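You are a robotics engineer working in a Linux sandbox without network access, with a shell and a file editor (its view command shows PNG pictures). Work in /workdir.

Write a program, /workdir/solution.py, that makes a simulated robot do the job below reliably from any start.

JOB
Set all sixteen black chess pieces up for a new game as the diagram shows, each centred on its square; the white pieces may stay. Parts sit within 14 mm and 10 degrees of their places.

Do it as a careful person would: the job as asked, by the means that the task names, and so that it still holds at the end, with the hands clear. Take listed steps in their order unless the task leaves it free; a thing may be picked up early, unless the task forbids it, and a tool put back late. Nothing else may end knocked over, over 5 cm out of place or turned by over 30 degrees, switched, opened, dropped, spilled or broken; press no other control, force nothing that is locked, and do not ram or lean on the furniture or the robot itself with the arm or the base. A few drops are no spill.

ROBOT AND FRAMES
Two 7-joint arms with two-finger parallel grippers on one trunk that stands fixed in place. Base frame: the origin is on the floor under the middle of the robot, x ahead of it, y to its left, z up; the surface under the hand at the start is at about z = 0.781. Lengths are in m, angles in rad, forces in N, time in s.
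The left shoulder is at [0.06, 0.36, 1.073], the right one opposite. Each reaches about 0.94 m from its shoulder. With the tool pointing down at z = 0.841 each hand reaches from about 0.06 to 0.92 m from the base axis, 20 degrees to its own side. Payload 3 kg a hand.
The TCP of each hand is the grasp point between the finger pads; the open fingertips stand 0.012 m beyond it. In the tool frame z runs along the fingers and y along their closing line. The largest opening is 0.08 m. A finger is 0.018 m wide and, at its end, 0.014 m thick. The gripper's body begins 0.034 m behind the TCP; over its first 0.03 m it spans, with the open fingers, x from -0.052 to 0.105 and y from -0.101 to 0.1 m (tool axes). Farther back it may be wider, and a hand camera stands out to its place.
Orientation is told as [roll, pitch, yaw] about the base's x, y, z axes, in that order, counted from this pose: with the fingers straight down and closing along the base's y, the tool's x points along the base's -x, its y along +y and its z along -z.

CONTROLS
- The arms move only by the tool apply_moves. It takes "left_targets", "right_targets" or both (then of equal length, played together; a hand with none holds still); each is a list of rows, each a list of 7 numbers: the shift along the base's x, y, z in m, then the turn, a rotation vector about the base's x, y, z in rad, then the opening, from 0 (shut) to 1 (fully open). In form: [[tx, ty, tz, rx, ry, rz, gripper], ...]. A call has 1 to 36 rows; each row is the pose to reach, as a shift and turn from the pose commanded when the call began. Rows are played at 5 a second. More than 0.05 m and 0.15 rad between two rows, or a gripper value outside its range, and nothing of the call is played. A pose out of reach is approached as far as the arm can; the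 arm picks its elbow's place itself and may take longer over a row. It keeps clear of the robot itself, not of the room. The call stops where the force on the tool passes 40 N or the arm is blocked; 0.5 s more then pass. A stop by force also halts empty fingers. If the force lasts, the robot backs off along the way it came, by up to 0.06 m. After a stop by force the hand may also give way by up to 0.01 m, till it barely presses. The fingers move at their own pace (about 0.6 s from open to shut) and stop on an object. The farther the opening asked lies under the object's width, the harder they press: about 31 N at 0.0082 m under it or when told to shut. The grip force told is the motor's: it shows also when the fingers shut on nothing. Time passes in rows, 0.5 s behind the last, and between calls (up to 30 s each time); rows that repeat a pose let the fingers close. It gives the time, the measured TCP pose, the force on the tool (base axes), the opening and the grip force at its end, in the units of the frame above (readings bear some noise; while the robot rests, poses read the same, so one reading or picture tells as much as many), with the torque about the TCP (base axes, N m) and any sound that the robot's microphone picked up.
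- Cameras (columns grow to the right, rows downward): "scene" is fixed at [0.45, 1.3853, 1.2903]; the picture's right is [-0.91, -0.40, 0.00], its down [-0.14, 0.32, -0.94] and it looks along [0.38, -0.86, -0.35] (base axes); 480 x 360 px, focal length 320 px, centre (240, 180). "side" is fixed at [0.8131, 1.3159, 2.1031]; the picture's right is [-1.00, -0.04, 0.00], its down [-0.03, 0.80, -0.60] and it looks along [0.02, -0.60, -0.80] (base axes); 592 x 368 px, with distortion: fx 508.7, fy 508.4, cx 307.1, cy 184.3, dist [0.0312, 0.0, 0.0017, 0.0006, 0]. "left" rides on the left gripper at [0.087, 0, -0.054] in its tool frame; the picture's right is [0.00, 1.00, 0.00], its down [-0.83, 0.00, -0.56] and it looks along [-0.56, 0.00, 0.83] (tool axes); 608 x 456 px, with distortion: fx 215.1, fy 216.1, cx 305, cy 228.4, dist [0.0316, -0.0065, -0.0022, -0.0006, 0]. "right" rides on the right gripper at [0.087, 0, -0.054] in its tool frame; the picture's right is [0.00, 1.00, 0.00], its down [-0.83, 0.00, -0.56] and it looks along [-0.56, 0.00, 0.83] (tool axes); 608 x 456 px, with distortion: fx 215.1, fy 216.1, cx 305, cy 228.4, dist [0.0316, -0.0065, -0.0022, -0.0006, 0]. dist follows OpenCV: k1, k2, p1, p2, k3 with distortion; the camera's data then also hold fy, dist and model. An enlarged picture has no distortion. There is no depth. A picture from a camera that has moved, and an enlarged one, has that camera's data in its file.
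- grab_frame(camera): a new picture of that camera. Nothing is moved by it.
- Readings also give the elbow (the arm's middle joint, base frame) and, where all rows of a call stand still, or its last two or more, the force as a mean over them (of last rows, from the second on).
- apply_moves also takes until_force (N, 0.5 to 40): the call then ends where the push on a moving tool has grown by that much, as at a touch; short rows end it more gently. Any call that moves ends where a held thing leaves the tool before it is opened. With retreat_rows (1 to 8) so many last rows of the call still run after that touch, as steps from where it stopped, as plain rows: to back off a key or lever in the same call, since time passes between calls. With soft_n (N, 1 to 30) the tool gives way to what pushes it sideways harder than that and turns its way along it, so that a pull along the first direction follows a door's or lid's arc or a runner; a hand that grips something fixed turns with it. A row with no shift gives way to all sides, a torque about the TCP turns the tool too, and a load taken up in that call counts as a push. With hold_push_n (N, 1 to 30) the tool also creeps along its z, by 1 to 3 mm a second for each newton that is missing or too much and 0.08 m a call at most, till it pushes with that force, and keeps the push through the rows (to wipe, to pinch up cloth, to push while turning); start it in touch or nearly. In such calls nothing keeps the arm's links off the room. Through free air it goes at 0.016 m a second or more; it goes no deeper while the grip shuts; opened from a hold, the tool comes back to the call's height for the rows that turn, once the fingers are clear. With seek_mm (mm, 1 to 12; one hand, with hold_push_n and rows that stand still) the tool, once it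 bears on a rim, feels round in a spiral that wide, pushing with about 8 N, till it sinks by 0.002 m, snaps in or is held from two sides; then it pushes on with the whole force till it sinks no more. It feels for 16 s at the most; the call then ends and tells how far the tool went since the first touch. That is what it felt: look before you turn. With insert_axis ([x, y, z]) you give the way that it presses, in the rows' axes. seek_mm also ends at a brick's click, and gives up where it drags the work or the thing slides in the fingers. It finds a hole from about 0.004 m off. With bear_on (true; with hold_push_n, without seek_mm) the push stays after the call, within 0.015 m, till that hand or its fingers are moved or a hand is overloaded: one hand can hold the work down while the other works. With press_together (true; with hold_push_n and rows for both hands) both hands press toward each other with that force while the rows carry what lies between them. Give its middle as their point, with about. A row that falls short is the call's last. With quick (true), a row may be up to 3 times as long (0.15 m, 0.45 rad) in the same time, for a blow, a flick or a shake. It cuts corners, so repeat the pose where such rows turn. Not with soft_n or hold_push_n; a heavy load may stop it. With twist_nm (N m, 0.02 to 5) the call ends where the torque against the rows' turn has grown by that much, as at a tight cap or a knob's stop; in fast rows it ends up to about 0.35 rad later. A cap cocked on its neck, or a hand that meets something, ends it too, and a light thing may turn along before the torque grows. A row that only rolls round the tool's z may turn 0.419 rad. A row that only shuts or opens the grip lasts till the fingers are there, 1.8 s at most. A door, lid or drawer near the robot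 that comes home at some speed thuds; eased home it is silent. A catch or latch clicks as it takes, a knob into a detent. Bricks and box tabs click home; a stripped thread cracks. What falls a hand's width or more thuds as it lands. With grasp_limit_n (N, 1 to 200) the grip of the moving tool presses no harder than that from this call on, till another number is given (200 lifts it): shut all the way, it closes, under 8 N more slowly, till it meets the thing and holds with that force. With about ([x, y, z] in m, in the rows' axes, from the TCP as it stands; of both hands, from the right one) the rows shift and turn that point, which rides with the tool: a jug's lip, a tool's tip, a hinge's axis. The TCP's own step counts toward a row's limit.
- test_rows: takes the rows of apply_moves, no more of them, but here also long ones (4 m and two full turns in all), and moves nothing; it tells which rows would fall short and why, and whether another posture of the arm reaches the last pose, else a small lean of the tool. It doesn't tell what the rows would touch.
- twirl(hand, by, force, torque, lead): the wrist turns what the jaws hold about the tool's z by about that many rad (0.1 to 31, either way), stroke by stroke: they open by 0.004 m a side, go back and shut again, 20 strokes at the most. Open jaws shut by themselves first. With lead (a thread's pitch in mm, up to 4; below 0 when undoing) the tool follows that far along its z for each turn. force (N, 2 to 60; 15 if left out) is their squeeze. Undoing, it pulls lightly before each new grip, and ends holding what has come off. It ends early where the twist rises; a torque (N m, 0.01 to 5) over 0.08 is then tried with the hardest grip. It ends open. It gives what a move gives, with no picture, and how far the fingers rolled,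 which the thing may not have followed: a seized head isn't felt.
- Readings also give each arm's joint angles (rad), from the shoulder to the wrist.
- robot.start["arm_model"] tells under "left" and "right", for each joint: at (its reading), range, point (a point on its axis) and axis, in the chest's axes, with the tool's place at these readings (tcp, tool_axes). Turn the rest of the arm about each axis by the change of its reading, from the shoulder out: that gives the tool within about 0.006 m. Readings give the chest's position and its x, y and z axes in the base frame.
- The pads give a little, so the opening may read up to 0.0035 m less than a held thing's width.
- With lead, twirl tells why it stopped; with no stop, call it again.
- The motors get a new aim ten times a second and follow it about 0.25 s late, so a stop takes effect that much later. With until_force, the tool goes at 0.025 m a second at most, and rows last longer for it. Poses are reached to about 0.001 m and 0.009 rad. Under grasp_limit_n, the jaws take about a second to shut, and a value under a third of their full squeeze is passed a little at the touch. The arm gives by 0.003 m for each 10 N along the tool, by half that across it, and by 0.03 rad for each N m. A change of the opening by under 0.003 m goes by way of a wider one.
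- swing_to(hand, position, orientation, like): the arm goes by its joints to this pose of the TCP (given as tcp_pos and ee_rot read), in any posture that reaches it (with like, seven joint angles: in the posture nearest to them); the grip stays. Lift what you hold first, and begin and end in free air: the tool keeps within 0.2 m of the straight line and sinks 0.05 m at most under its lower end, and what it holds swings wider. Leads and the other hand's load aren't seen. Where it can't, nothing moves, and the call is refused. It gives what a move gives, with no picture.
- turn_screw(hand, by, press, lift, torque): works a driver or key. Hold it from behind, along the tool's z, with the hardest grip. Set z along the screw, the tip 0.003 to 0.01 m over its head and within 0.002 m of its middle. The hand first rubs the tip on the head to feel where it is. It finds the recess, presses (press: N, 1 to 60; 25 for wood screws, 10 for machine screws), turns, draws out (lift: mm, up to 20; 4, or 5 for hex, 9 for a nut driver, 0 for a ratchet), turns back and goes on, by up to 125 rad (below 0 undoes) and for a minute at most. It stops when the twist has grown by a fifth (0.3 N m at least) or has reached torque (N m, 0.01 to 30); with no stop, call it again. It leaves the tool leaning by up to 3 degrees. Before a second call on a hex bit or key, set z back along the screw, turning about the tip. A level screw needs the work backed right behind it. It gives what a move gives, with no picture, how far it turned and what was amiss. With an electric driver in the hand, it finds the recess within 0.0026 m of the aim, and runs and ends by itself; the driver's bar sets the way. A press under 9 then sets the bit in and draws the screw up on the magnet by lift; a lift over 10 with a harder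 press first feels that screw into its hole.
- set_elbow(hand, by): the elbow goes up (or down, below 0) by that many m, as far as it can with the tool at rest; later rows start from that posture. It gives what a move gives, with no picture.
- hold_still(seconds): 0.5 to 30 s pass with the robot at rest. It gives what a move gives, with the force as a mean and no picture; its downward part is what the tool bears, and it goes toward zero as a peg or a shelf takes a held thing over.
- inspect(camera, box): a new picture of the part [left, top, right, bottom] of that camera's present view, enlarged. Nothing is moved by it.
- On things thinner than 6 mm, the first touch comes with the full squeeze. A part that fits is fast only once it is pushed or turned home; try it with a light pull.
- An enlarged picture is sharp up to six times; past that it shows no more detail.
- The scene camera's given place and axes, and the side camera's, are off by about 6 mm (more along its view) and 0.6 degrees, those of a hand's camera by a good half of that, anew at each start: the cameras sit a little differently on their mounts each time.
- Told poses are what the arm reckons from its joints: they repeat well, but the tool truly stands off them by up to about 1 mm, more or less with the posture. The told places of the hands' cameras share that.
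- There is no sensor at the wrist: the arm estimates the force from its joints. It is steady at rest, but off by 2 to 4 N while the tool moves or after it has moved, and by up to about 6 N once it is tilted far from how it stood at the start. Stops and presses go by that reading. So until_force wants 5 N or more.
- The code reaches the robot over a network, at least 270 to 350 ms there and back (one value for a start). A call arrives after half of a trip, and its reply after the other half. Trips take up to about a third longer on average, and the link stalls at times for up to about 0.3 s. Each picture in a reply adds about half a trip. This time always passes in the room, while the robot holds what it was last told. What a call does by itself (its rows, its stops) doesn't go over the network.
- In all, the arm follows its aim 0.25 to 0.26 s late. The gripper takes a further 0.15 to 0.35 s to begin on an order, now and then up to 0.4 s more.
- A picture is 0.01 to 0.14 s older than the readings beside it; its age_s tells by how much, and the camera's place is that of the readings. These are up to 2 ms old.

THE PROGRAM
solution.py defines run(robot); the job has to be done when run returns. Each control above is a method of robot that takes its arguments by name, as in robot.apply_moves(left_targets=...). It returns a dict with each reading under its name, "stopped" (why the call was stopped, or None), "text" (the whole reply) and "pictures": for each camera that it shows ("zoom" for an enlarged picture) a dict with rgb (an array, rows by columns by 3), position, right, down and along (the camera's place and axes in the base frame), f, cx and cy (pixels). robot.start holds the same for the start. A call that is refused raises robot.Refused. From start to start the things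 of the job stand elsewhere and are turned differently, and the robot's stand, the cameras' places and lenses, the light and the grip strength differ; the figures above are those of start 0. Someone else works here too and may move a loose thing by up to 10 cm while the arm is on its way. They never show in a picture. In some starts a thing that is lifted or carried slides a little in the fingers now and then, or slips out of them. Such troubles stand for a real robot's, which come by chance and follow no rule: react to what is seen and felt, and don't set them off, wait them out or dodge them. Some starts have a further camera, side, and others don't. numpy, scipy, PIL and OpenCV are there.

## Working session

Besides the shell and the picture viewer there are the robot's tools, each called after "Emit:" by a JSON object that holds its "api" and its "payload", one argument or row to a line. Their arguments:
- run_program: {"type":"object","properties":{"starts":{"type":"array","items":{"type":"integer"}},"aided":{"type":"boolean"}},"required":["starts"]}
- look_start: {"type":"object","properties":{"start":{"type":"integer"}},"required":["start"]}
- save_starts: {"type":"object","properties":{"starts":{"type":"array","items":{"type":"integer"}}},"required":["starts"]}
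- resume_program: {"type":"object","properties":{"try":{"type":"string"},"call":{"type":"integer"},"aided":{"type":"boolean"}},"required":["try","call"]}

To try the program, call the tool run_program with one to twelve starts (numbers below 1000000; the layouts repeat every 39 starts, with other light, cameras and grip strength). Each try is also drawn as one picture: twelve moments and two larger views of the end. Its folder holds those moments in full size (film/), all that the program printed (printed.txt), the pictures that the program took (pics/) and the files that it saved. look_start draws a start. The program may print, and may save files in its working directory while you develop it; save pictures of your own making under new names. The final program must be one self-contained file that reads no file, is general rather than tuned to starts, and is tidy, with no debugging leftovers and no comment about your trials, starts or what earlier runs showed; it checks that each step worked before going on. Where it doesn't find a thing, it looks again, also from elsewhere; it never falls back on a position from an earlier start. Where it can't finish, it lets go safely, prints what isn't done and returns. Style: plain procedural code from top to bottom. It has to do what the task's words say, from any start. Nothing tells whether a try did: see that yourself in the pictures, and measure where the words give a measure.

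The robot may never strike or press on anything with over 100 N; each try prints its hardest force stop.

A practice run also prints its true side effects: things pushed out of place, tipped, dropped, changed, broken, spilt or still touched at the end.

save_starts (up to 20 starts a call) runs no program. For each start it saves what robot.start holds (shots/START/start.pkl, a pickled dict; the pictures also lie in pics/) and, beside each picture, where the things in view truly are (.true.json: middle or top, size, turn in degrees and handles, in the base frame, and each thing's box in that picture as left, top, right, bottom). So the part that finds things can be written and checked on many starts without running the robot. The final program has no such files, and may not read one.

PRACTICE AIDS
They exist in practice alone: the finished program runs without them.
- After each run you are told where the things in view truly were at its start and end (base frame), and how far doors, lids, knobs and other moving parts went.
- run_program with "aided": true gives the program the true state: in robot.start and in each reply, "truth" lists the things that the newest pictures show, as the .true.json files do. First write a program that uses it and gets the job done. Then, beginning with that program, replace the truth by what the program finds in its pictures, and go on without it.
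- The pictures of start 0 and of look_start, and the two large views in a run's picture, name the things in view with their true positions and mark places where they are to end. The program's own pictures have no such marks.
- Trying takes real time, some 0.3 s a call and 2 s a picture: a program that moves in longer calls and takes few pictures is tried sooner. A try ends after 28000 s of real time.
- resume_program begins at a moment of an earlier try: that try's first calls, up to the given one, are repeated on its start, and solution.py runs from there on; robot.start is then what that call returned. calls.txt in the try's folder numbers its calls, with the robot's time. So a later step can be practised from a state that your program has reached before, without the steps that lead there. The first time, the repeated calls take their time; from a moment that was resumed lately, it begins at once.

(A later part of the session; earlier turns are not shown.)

Emit:
{"api": "run_program", "payload": {
  "starts": [120,122,126,128,131,133,137,146],
  "aided": true
}}

```text
start 120: the program ran to its end; ended at 753 s after 298 calls; force stops 0; side effects: none; picture: runs/028_start120/film.png
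truly, at the start (base frame, m): black rook middle [0.777, 0.082, 0.818], turned -76.0 degrees; black knight middle [0.784, 0.197, 0.82], turned -87.0 degrees; black bishop middle [0.828, 0.006, 0.824], turned 10.0 degrees; black queen middle [0.844, -0.047, 0.829], turned -92.0 degrees; black king middle [0.614, 0.133, 0.834], turned -164.0 degrees; black bishop middle [0.678, -0.064, 0.824], turned -90.0 degrees; black knight middle [0.705, -0.148, 0.82], turned -24.0 degrees; black rook middle [0.543, 0.0, 0.794], turned -92.0 degrees; black pawn middle [0.715, 0.192, 0.813], turned -92.0 degrees; black pawn middle [0.687, 0.139, 0.813], turned -9.0 degrees; black pawn middle [0.698, 0.091, 0.813], turned -78.0 degrees; black pawn middle [0.697, 0.023, 0.813], turned 97.0 degrees; black pawn middle [0.784, -0.007, 0.813], turned -91.0 degrees; black pawn middle [0.765, -0.21, 0.813], turned -136.0 degrees; black pawn middle [0.79, -0.139, 0.813], turned -99.0 degrees; black pawn middle [0.703, -0.264, 0.791], turned 8.0 degrees
truly, at the end (base frame, m): black rook middle [0.611, 0.186, 0.818], turned -121.0 degrees; black knight middle [0.61, 0.137, 0.82], turned 89.0 degrees; black bishop middle [0.61, 0.079, 0.824], turned -80.0 degrees; black queen middle [0.612, 0.026, 0.829], turned -122.0 degrees; black king middle [0.61, -0.027, 0.834], turned -164.0 degrees; black bishop middle [0.613, -0.083, 0.824], turned -89.0 degrees; black knight middle [0.611, -0.133, 0.82], turned 92.0 degrees; black rook middle [0.612, -0.192, 0.818], turned -111.0 degrees; black pawn middle [0.664, 0.188, 0.813], turned -92.0 degrees; black pawn middle [0.664, 0.134, 0.813], turned -10.0 degrees; black pawn middle [0.665, 0.078, 0.813], turned -71.0 degrees; black pawn middle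 [0.665, 0.027, 0.813], turned 98.0 degrees; black pawn middle [0.666, -0.082, 0.813], turned -136.0 degrees; black pawn middle [0.666, -0.028, 0.813], turned 11.0 degrees; black pawn middle [0.664, -0.138, 0.814], turned -9.0 degrees; black pawn middle [0.665, -0.19, 0.813], turned 177.0 degrees
All sixteen black pieces stand on their squares.
surveys 4 moves 23 failed 2 sounds 0 stops 0 elbow 1.132 swings 1

start 122: the program ran to its end; ended at 996 s after 395 calls; force stops 0; side effects: none; picture: runs/028_start122/film.png
truly, at the start (base frame, m): black rook middle [0.776, 0.202, 0.818], turned -115.0 degrees; black knight middle [0.803, 0.276, 0.82], turned -148.0 degrees; black bishop middle [0.842, 0.132, 0.824], turned 1.0 degrees; black queen middle [0.836, 0.079, 0.829], turned -62.0 degrees; black king middle [0.616, 0.264, 0.834], turned 31.0 degrees; black bishop middle [0.654, 0.02, 0.824], turned -79.0 degrees; black knight middle [0.724, -0.018, 0.82], turned -10.0 degrees; black rook middle [0.591, 0.066, 0.818], turned 92.0 degrees; black pawn middle [0.705, 0.361, 0.791], turned 174.0 degrees; black pawn middle [0.714, 0.255, 0.813], turned -92.0 degrees; black pawn middle [0.717, 0.183, 0.813], turned -80.0 degrees; black pawn middle [0.713, 0.139, 0.813], turned -97.0 degrees; black pawn middle [0.772, 0.091, 0.813], turned -80.0 degrees; black pawn middle [0.807, -0.157, 0.791], turned -24.0 degrees; black pawn middle [0.779, -0.03, 0.813], turned -85.0 degrees; black pawn middle [0.732, -0.093, 0.813], turned -87.0 degrees
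truly, at the end (base frame, m): black rook middle [0.612, 0.288, 0.818], turned -115.0 degrees; black knight middle [0.611, 0.237, 0.82], turned 89.0 degrees; black bishop middle [0.609, 0.18, 0.824], turned -74.0 degrees; black queen middle [0.612, 0.125, 0.829], turned -2.0 degrees; black king middle [0.61, 0.071, 0.834], turned 31.0 degrees; black bishop middle [0.611, 0.02, 0.824], turned -79.0 degrees; black knight middle [0.611, -0.032, 0.82], turned 92.0 degrees; black rook middle [0.611, -0.09, 0.818], turned 93.0 degrees; black pawn middle [0.664, 0.073, 0.813], turned 35.0 degrees; black pawn middle [0.665, 0.289, 0.813], turned -92.0 degrees; black pawn middle [0.664, 0.019, 0.813], turned 172.0 degrees; black pawn middle [0.664, 0.234, 0.813], turned -98.0 degrees; black pawn middle [0.666, 0.18, 0.813], turned 25.0 degrees; black pawn middle [0.665, -0.088, 0.813], turned -102.0 degrees; black pawn middle [0.665, 0.128, 0.813], turned -176.0 degrees; black pawn middle [0.667, -0.033, 0.814], turned 1.0 degrees
All sixteen black pieces stand on their squares.
surveys 5 moves 29 failed 2 sounds 0 stops 1 elbow 1.1311 swings 1

start 126: the program ran to its end; ended at 589 s after 259 calls; force stops 0; side effects: none; picture: runs/028_start126/film.png
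truly, at the start (base frame, m): black rook middle [0.784, 0.152, 0.818], turned -20.0 degrees; black knight middle [0.786, 0.249, 0.82], turned 129.0 degrees; black bishop middle [0.808, 0.091, 0.824], turned 8.0 degrees; black queen middle [0.839, 0.039, 0.829], turned -85.0 degrees; black king middle [0.63, 0.154, 0.834], turned -41.0 degrees; black bishop middle [0.651, -0.041, 0.824], turned -101.0 degrees; black knight middle [0.713, -0.068, 0.82], turned -16.0 degrees; black rook middle [0.597, 0.036, 0.818], turned 130.0 degrees; black pawn middle [0.728, 0.244, 0.813], turned -60.0 degrees; black pawn middle [0.725, 0.173, 0.813], turned -85.0 degrees; black pawn middle [0.7, 0.123, 0.813], turned -90.0 degrees; black pawn middle [0.732, 0.073, 0.813], turned -84.0 degrees; black pawn middle [0.788, 0.043, 0.813], turned -98.0 degrees; black pawn middle [0.764, -0.146, 0.813], turned -86.0 degrees; black pawn middle [0.78, -0.079, 0.813], turned -103.0 degrees; black pawn middle [0.692, -0.121, 0.813], turned 17.0 degrees
truly, at the end (base frame, m): black rook middle [0.611, 0.238, 0.818], turned -51.0 degrees; black knight middle [0.612, 0.186, 0.82], turned 89.0 degrees; black bishop middle [0.61, 0.13, 0.824], turned -82.0 degrees; black queen middle [0.609, 0.076, 0.829], turned -175.0 degrees; black king middle [0.612, 0.023, 0.834], turned -41.0 degrees; black bishop middle [0.611, -0.034, 0.824], turned -102.0 degrees; black knight middle [0.611, -0.083, 0.82], turned 92.0 degrees; black rook middle [0.611, -0.141, 0.818], turned 130.0 degrees; black pawn middle [0.666, 0.239, 0.813], turned -60.0 degrees; black pawn middle [0.665, 0.184, 0.813], turned -86.0 degrees; black pawn middle [0.665, 0.131, 0.813], turned -90.0 degrees; black pawn middle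 [0.666, -0.139, 0.813], turned 108.0 degrees; black pawn middle [0.665, 0.076, 0.813], turned -144.0 degrees; black pawn middle [0.669, -0.084, 0.814], turned -86.0 degrees; black pawn middle [0.666, 0.023, 0.813], turned -73.0 degrees; black pawn middle [0.666, -0.03, 0.813], turned 17.0 degrees
All sixteen black pieces stand on their squares.
surveys 3 moves 21 failed 1 sounds 0 stops 0 elbow 1.1379 swings 0

start 128: the program ran to its end; ended at 1120 s after 431 calls; force stops 0; side effects: none; picture: runs/028_start128/film.png
truly, at the start (base frame, m): black rook middle [0.767, 0.19, 0.818], turned -84.0 degrees; black knight middle [0.773, 0.289, 0.82], turned -84.0 degrees; black bishop middle [0.817, 0.137, 0.824], turned -176.0 degrees; black queen middle [0.859, 0.088, 0.829], turned -6.0 degrees; black king middle [0.593, 0.25, 0.834], turned 141.0 degrees; black bishop middle [0.665, 0.0, 0.824], turned -86.0 degrees; black knight middle [0.72, -0.039, 0.82], turned -21.0 degrees; black rook middle [0.633, 0.072, 0.818], turned -126.0 degrees; black pawn middle [0.711, 0.3, 0.813], turned -87.0 degrees; black pawn middle [0.737, 0.237, 0.813], turned -81.0 degrees; black pawn middle [0.705, 0.171, 0.813], turned -86.0 degrees; black pawn middle [0.726, 0.124, 0.813], turned -82.0 degrees; black pawn middle [0.798, 0.068, 0.813], turned 58.0 degrees; black pawn middle [0.794, -0.091, 0.813], turned 173.0 degrees; black pawn middle [0.79, -0.035, 0.813], turned -78.0 degrees; black pawn middle [0.688, -0.087, 0.813], turned -90.0 degrees
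truly, at the end (base frame, m): black rook middle [0.608, 0.291, 0.818], turned -86.0 degrees; black knight middle [0.611, 0.237, 0.82], turned 92.0 degrees; black bishop middle [0.609, 0.18, 0.824], turned 94.0 degrees; black queen middle [0.612, 0.126, 0.829], turned -111.0 degrees; black king middle [0.61, 0.072, 0.834], turned 141.0 degrees; black bishop middle [0.611, 0.019, 0.824], turned -86.0 degrees; black knight middle [0.61, -0.031, 0.82], turned 91.0 degrees; black rook middle [0.612, -0.091, 0.818], turned -126.0 degrees; black pawn middle [0.665, 0.29, 0.813], turned -68.0 degrees; black pawn middle [0.667, 0.124, 0.813], turned 40.0 degrees; black pawn middle [0.665, 0.182, 0.813], turned -86.0 degrees; black pawn middle [0.665, 0.234, 0.813], turned -82.0 degrees; black pawn middle [0.665, 0.02, 0.813], turned -94.0 degrees; black pawn middle [0.664, -0.089, 0.813], turned -112.0 degrees; black pawn middle [0.663, 0.073, 0.813], turned -34.0 degrees; black pawn middle [0.662, -0.034, 0.814], turned -90.0 degrees
All sixteen black pieces stand on their squares.
surveys 6 moves 31 failed 3 sounds 0 stops 1 elbow 1.1021 swings 1

start 131: the program ran to its end; ended at 1044 s after 418 calls; force stops 0; side effects: none; picture: runs/028_start131/film.png
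truly, at the start (base frame, m): black rook middle [0.789, 0.087, 0.818], turned -96.0 degrees; black knight middle [0.773, 0.189, 0.82], turned -84.0 degrees; black bishop middle [0.834, 0.029, 0.824], turned 3.0 degrees; black queen middle [0.829, -0.035, 0.829], turned 154.0 degrees; black king middle [0.638, 0.128, 0.834], turned -67.0 degrees; black bishop middle [0.632, -0.084, 0.824], turned -37.0 degrees; black knight middle [0.701, -0.119, 0.82], turned -24.0 degrees; black rook middle [0.542, 0.0, 0.794], turned -92.0 degrees; black pawn middle [0.703, 0.196, 0.813], turned -84.0 degrees; black pawn middle [0.736, 0.136, 0.813], turned -90.0 degrees; black pawn middle [0.712, 0.091, 0.813], turned -81.0 degrees; black pawn middle [0.744, 0.022, 0.813], turned -160.0 degrees; black pawn middle [0.773, -0.039, 0.813], turned -93.0 degrees; black pawn middle [0.773, -0.195, 0.813], turned -98.0 degrees; black pawn middle [0.801, -0.14, 0.813], turned -8.0 degrees; black pawn middle [0.718, -0.185, 0.813], turned -35.0 degrees
truly, at the end (base frame, m): black rook middle [0.611, 0.187, 0.818], turned -155.0 degrees; black knight middle [0.611, 0.136, 0.82], turned 90.0 degrees; black bishop middle [0.611, 0.081, 0.824], turned -87.0 degrees; black queen middle [0.612, 0.028, 0.829], turned 138.0 degrees; black king middle [0.612, -0.028, 0.834], turned -68.0 degrees; black bishop middle [0.611, -0.082, 0.824], turned -38.0 degrees; black knight middle [0.611, -0.133, 0.82], turned 91.0 degrees; black rook middle [0.613, -0.191, 0.818], turned 5.0 degrees; black pawn middle [0.665, 0.135, 0.813], turned -9.0 degrees; black pawn middle [0.666, 0.189, 0.813], turned -75.0 degrees; black pawn middle [0.664, 0.082, 0.813], turned -51.0 degrees; black pawn middle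 [0.666, 0.025, 0.813], turned 150.0 degrees; black pawn middle [0.665, -0.029, 0.813], turned -123.0 degrees; black pawn middle [0.664, -0.189, 0.813], turned -98.0 degrees; black pawn middle [0.666, -0.08, 0.813], turned -114.0 degrees; black pawn middle [0.661, -0.135, 0.814], turned -35.0 degrees
All sixteen black pieces stand on their squares.
surveys 6 moves 29 failed 4 sounds 0 stops 0 elbow 1.109 swings 1

start 133: the program ran to its end; ended at 721 s after 293 calls; force stops 0; side effects: none; picture: runs/028_start133/film.png
truly, at the start (base frame, m): black rook middle [0.769, 0.093, 0.818], turned -91.0 degrees; black knight middle [0.806, 0.193, 0.82], turned 44.0 degrees; black bishop middle [0.819, 0.054, 0.824], turned -44.0 degrees; black queen middle [0.826, -0.016, 0.829], turned -92.0 degrees; black king middle [0.598, 0.164, 0.834], turned 31.0 degrees; black bishop middle [0.65, -0.077, 0.824], turned 5.0 degrees; black knight middle [0.709, -0.122, 0.82], turned -11.0 degrees; black rook middle [0.591, -0.031, 0.818], turned -22.0 degrees; black pawn middle [0.749, 0.176, 0.813], turned 12.0 degrees; black pawn middle [0.699, 0.124, 0.813], turned -80.0 degrees; black pawn middle [0.724, 0.079, 0.813], turned -88.0 degrees; black pawn middle [0.703, 0.032, 0.813], turned -103.0 degrees; black pawn middle [0.776, -0.015, 0.813], turned -84.0 degrees; black pawn middle [0.765, -0.197, 0.813], turned 19.0 degrees; black pawn middle [0.783, -0.133, 0.813], turned -91.0 degrees; black pawn middle [0.687, -0.173, 0.813], turned -91.0 degrees
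truly, at the end (base frame, m): black rook middle [0.611, 0.188, 0.818], turned -58.0 degrees; black knight middle [0.612, 0.135, 0.82], turned 91.0 degrees; black bishop middle [0.61, 0.078, 0.824], turned -104.0 degrees; black queen middle [0.61, 0.027, 0.829], turned -17.0 degrees; black king middle [0.612, -0.027, 0.834], turned 30.0 degrees; black bishop middle [0.613, -0.083, 0.824], turned 5.0 degrees; black knight middle [0.611, -0.133, 0.82], turned 94.0 degrees; black rook middle [0.611, -0.189, 0.818], turned -22.0 degrees; black pawn middle [0.665, 0.188, 0.813], turned 75.0 degrees; black pawn middle [0.664, 0.133, 0.813], turned -66.0 degrees; black pawn middle [0.665, 0.079, 0.813], turned -88.0 degrees; black pawn middle [0.665, 0.026, 0.813], turned -103.0 degrees; black pawn middle [0.664, -0.027, 0.813], turned 96.0 degrees; black pawn middle [0.667, -0.19, 0.813], turned 19.0 degrees; black pawn middle [0.667, -0.082, 0.813], turned -76.0 degrees; black pawn middle [0.667, -0.137, 0.814], turned -91.0 degrees
All sixteen black pieces stand on their squares.
surveys 4 moves 22 failed 2 sounds 0 stops 2 elbow 1.132 swings 0

start 137: the program ran to its end; ended at 1856 s after 696 calls; force stops 0; side effects: none; picture: runs/028_start137/film.png
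truly, at the start (base frame, m): black rook middle [0.777, -0.04, 0.818], turned 64.0 degrees; black knight middle [0.788, 0.088, 0.82], turned -155.0 degrees; black bishop middle [0.832, -0.062, 0.824], turned 10.0 degrees; black queen middle [0.851, -0.124, 0.829], turned 18.0 degrees; black king middle [0.52, 0.062, 0.793], turned 97.0 degrees; black bishop middle [0.636, -0.19, 0.824], turned 128.0 degrees; black knight middle [0.714, -0.231, 0.82], turned -21.0 degrees; black rook middle [0.609, -0.135, 0.818], turned -118.0 degrees; black pawn middle [0.725, 0.098, 0.813], turned -100.0 degrees; black pawn middle [0.735, 0.036, 0.813], turned -72.0 degrees; black pawn middle [0.712, -0.026, 0.813], turned -77.0 degrees; black pawn middle [0.728, -0.071, 0.813], turned -88.0 degrees; black pawn middle [0.793, -0.123, 0.813], turned -159.0 degrees; black pawn middle [0.762, -0.362, 0.791], turned -147.0 degrees; black pawn middle [0.786, -0.26, 0.813], turned 63.0 degrees; black pawn middle [0.719, -0.312, 0.813], turned -36.0 degrees
truly, at the end (base frame, m): black rook middle [0.612, 0.089, 0.818], turned 49.0 degrees; black knight middle [0.612, 0.038, 0.82], turned 89.0 degrees; black bishop middle [0.612, -0.019, 0.824], turned -62.0 degrees; black queen middle [0.613, -0.072, 0.829], turned 108.0 degrees; black king middle [0.612, -0.126, 0.834], turned 12.0 degrees; black bishop middle [0.613, -0.181, 0.824], turned 127.0 degrees; black knight middle [0.611, -0.232, 0.82], turned 92.0 degrees; black rook middle [0.611, -0.291, 0.818], turned -111.0 degrees; black pawn middle [0.665, 0.089, 0.813], turned -98.0 degrees; black pawn middle [0.665, 0.036, 0.813], turned -57.0 degrees; black pawn middle [0.665, -0.019, 0.813], turned -77.0 degrees; black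 pawn middle [0.664, -0.073, 0.813], turned -88.0 degrees; black pawn middle [0.666, -0.127, 0.813], turned -159.0 degrees; black pawn middle [0.803, -0.411, 0.76], turned 71.0 degrees; black pawn middle [0.666, -0.181, 0.813], turned 61.0 degrees; black pawn middle [0.664, -0.238, 0.814], turned -35.0 degrees
Not done: a black pawn is not set on its place.
surveys 14 moves 21 failed 3 sounds 0 stops 2 elbow 1.114 swings 2

start 146: the program ran to its end; ended at 1535 s after 562 calls; force stops 0; side effects: none; picture: runs/028_start146/film.png
truly, at the start (base frame, m): black rook middle [0.776, 0.083, 0.818], turned 136.0 degrees; black knight middle [0.753, 0.186, 0.82], turned -88.0 degrees; black bishop middle [0.859, 0.006, 0.824], turned -24.0 degrees; black queen middle [0.833, -0.054, 0.829], turned -78.0 degrees; black king middle [0.612, 0.118, 0.834], turned -103.0 degrees; black bishop middle [0.644, -0.107, 0.824], turned 71.0 degrees; black knight middle [0.693, -0.145, 0.82], turned 97.0 degrees; black rook middle [0.612, -0.045, 0.818], turned -118.0 degrees; black pawn middle [0.698, 0.188, 0.813], turned 78.0 degrees; black pawn middle [0.711, 0.129, 0.813], turned -82.0 degrees; black pawn middle [0.726, 0.076, 0.813], turned -81.0 degrees; black pawn middle [0.721, 0.029, 0.813], turned -84.0 degrees; black pawn middle [0.801, -0.005, 0.813], turned -11.0 degrees; black pawn middle [0.793, -0.189, 0.814], turned 51.0 degrees; black pawn middle [0.753, -0.135, 0.813], turned -90.0 degrees; black pawn middle [0.729, -0.211, 0.813], turned -164.0 degrees
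truly, at the end (base frame, m): black rook middle [0.61, 0.19, 0.818], turned 12.0 degrees; black knight middle [0.611, 0.138, 0.82], turned 89.0 degrees; black bishop middle [0.611, 0.081, 0.824], turned -130.0 degrees; black queen middle [0.611, 0.029, 0.829], turned 12.0 degrees; black king middle [0.612, -0.029, 0.834], turned -103.0 degrees; black bishop middle [0.614, -0.083, 0.824], turned 70.0 degrees; black knight middle [0.612, -0.134, 0.82], turned 88.0 degrees; black rook middle [0.612, -0.191, 0.818], turned -118.0 degrees; black pawn middle [0.665, 0.189, 0.813], turned 99.0 degrees; black pawn middle [0.664, 0.132, 0.813], turned -83.0 degrees; black pawn middle [0.664, 0.08, 0.813], turned -80.0 degrees; black pawn middle [0.664, 0.026, 0.813], turned -83.0 degrees; black pawn middle [0.665, -0.027, 0.813], turned 169.0 degrees; black pawn middle [0.665, -0.14, 0.814], turned 35.0 degrees; black pawn middle [0.667, -0.086, 0.813], turned -86.0 degrees; black pawn middle [0.664, -0.189, 0.813], turned -164.0 degrees
All sixteen black pieces stand on their squares.
surveys 10 moves 29 failed 8 sounds 0 stops 0 elbow 1.0981 swings 3
```

```bash
cd /workdir; ls; ls src; cat build.sh; wc -l src/*; ls runs | tail -30
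```

```text
build.sh
cal0.py
cal9.npy
chk.py
devtail.py
droptail.py
dv.py
e1.py
e2.py
e3.py
e4.py
e5.py
e6.py
e7.py
e8.py
ed.py
exlib.py
exp_fall.py
exp_grips.py
exp_peek.py
exp_swing.py
exp_table.py
final_v1.py
fl.sh
gr.py
k1.py
k2.py
k3.py
k4.py
knight.npy
knights.pkl
kshape.pkl
lying.pkl
m.png
mont.py
mv.py
o1.py
o1.txt
o2.txt
ortho.py
p1.py
p2.py
p3.py
pat.py
pics
prof.py
q1.py
q10.py
q11.py
q12.py
q13.py
q14.py
q15.py
q16.py
q17.py
q18.py
q19.py
q2.py
q20.py
q21.py
q22.py
q23.py
q24.py
q25.py
q26.py
q27.py
q28.py
q29.py
q3.py
q30.py
q31.py
q32.py
q33.py
q34.py
q35.py
q36.py
q37.py
q4.py
q5.py
q6.py
q7.py
q8.py
q9.py
r1.pkl
r1.py
r2.py
r3.py
r4.py
resume_build.sh
runs
sheet.png
sheet.py
shots
solution.py
src
src_v1
src_v2
src_v3
src_v4
src_v5
src_v6
st.py
start0
t1.py
t10.py
t11.py
t12.py
t13.py
t14.py
t15.py
t16.py
t2.py
t3.py
t4.py
t5.py
t6.py
t7.py
t8.py
t9.py
tr.py
unused.py
v
view.py
why.py
why0.png
why1.png
why2.png
a_base.py
b_calib.py
c_shapes.py
d_detect.py
e_arm.py
f_plan.py
g_act.py
#!/bin/bash
cd /workdir; cat src/*.py > solution.py; [ "$1" = final ] || cat devtail.py >> solution.py; python -c "import solution"
  178 src/a_base.py
   68 src/b_calib.py
  125 src/c_shapes.py
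  365 src/d_detect.py
   60 src/e_arm.py
  440 src/f_plan.py
  302 src/g_act.py
 1538 total
021_start606535
021_start607556
021_start696737
021_start700859
022_start129691
022_start167412
022_start263083
022_start285564
022_start298682
022_start338927
022_start407678
022_start419177
022_start460966
022_start697119
022_start740607
022_start929446
023_start167412
023_start697119
024_start167412
025_start167412
026_start697119
027_start697119
028_start120
028_start122
028_start126
028_start128
028_start131
028_start133
028_start137
028_start146
```

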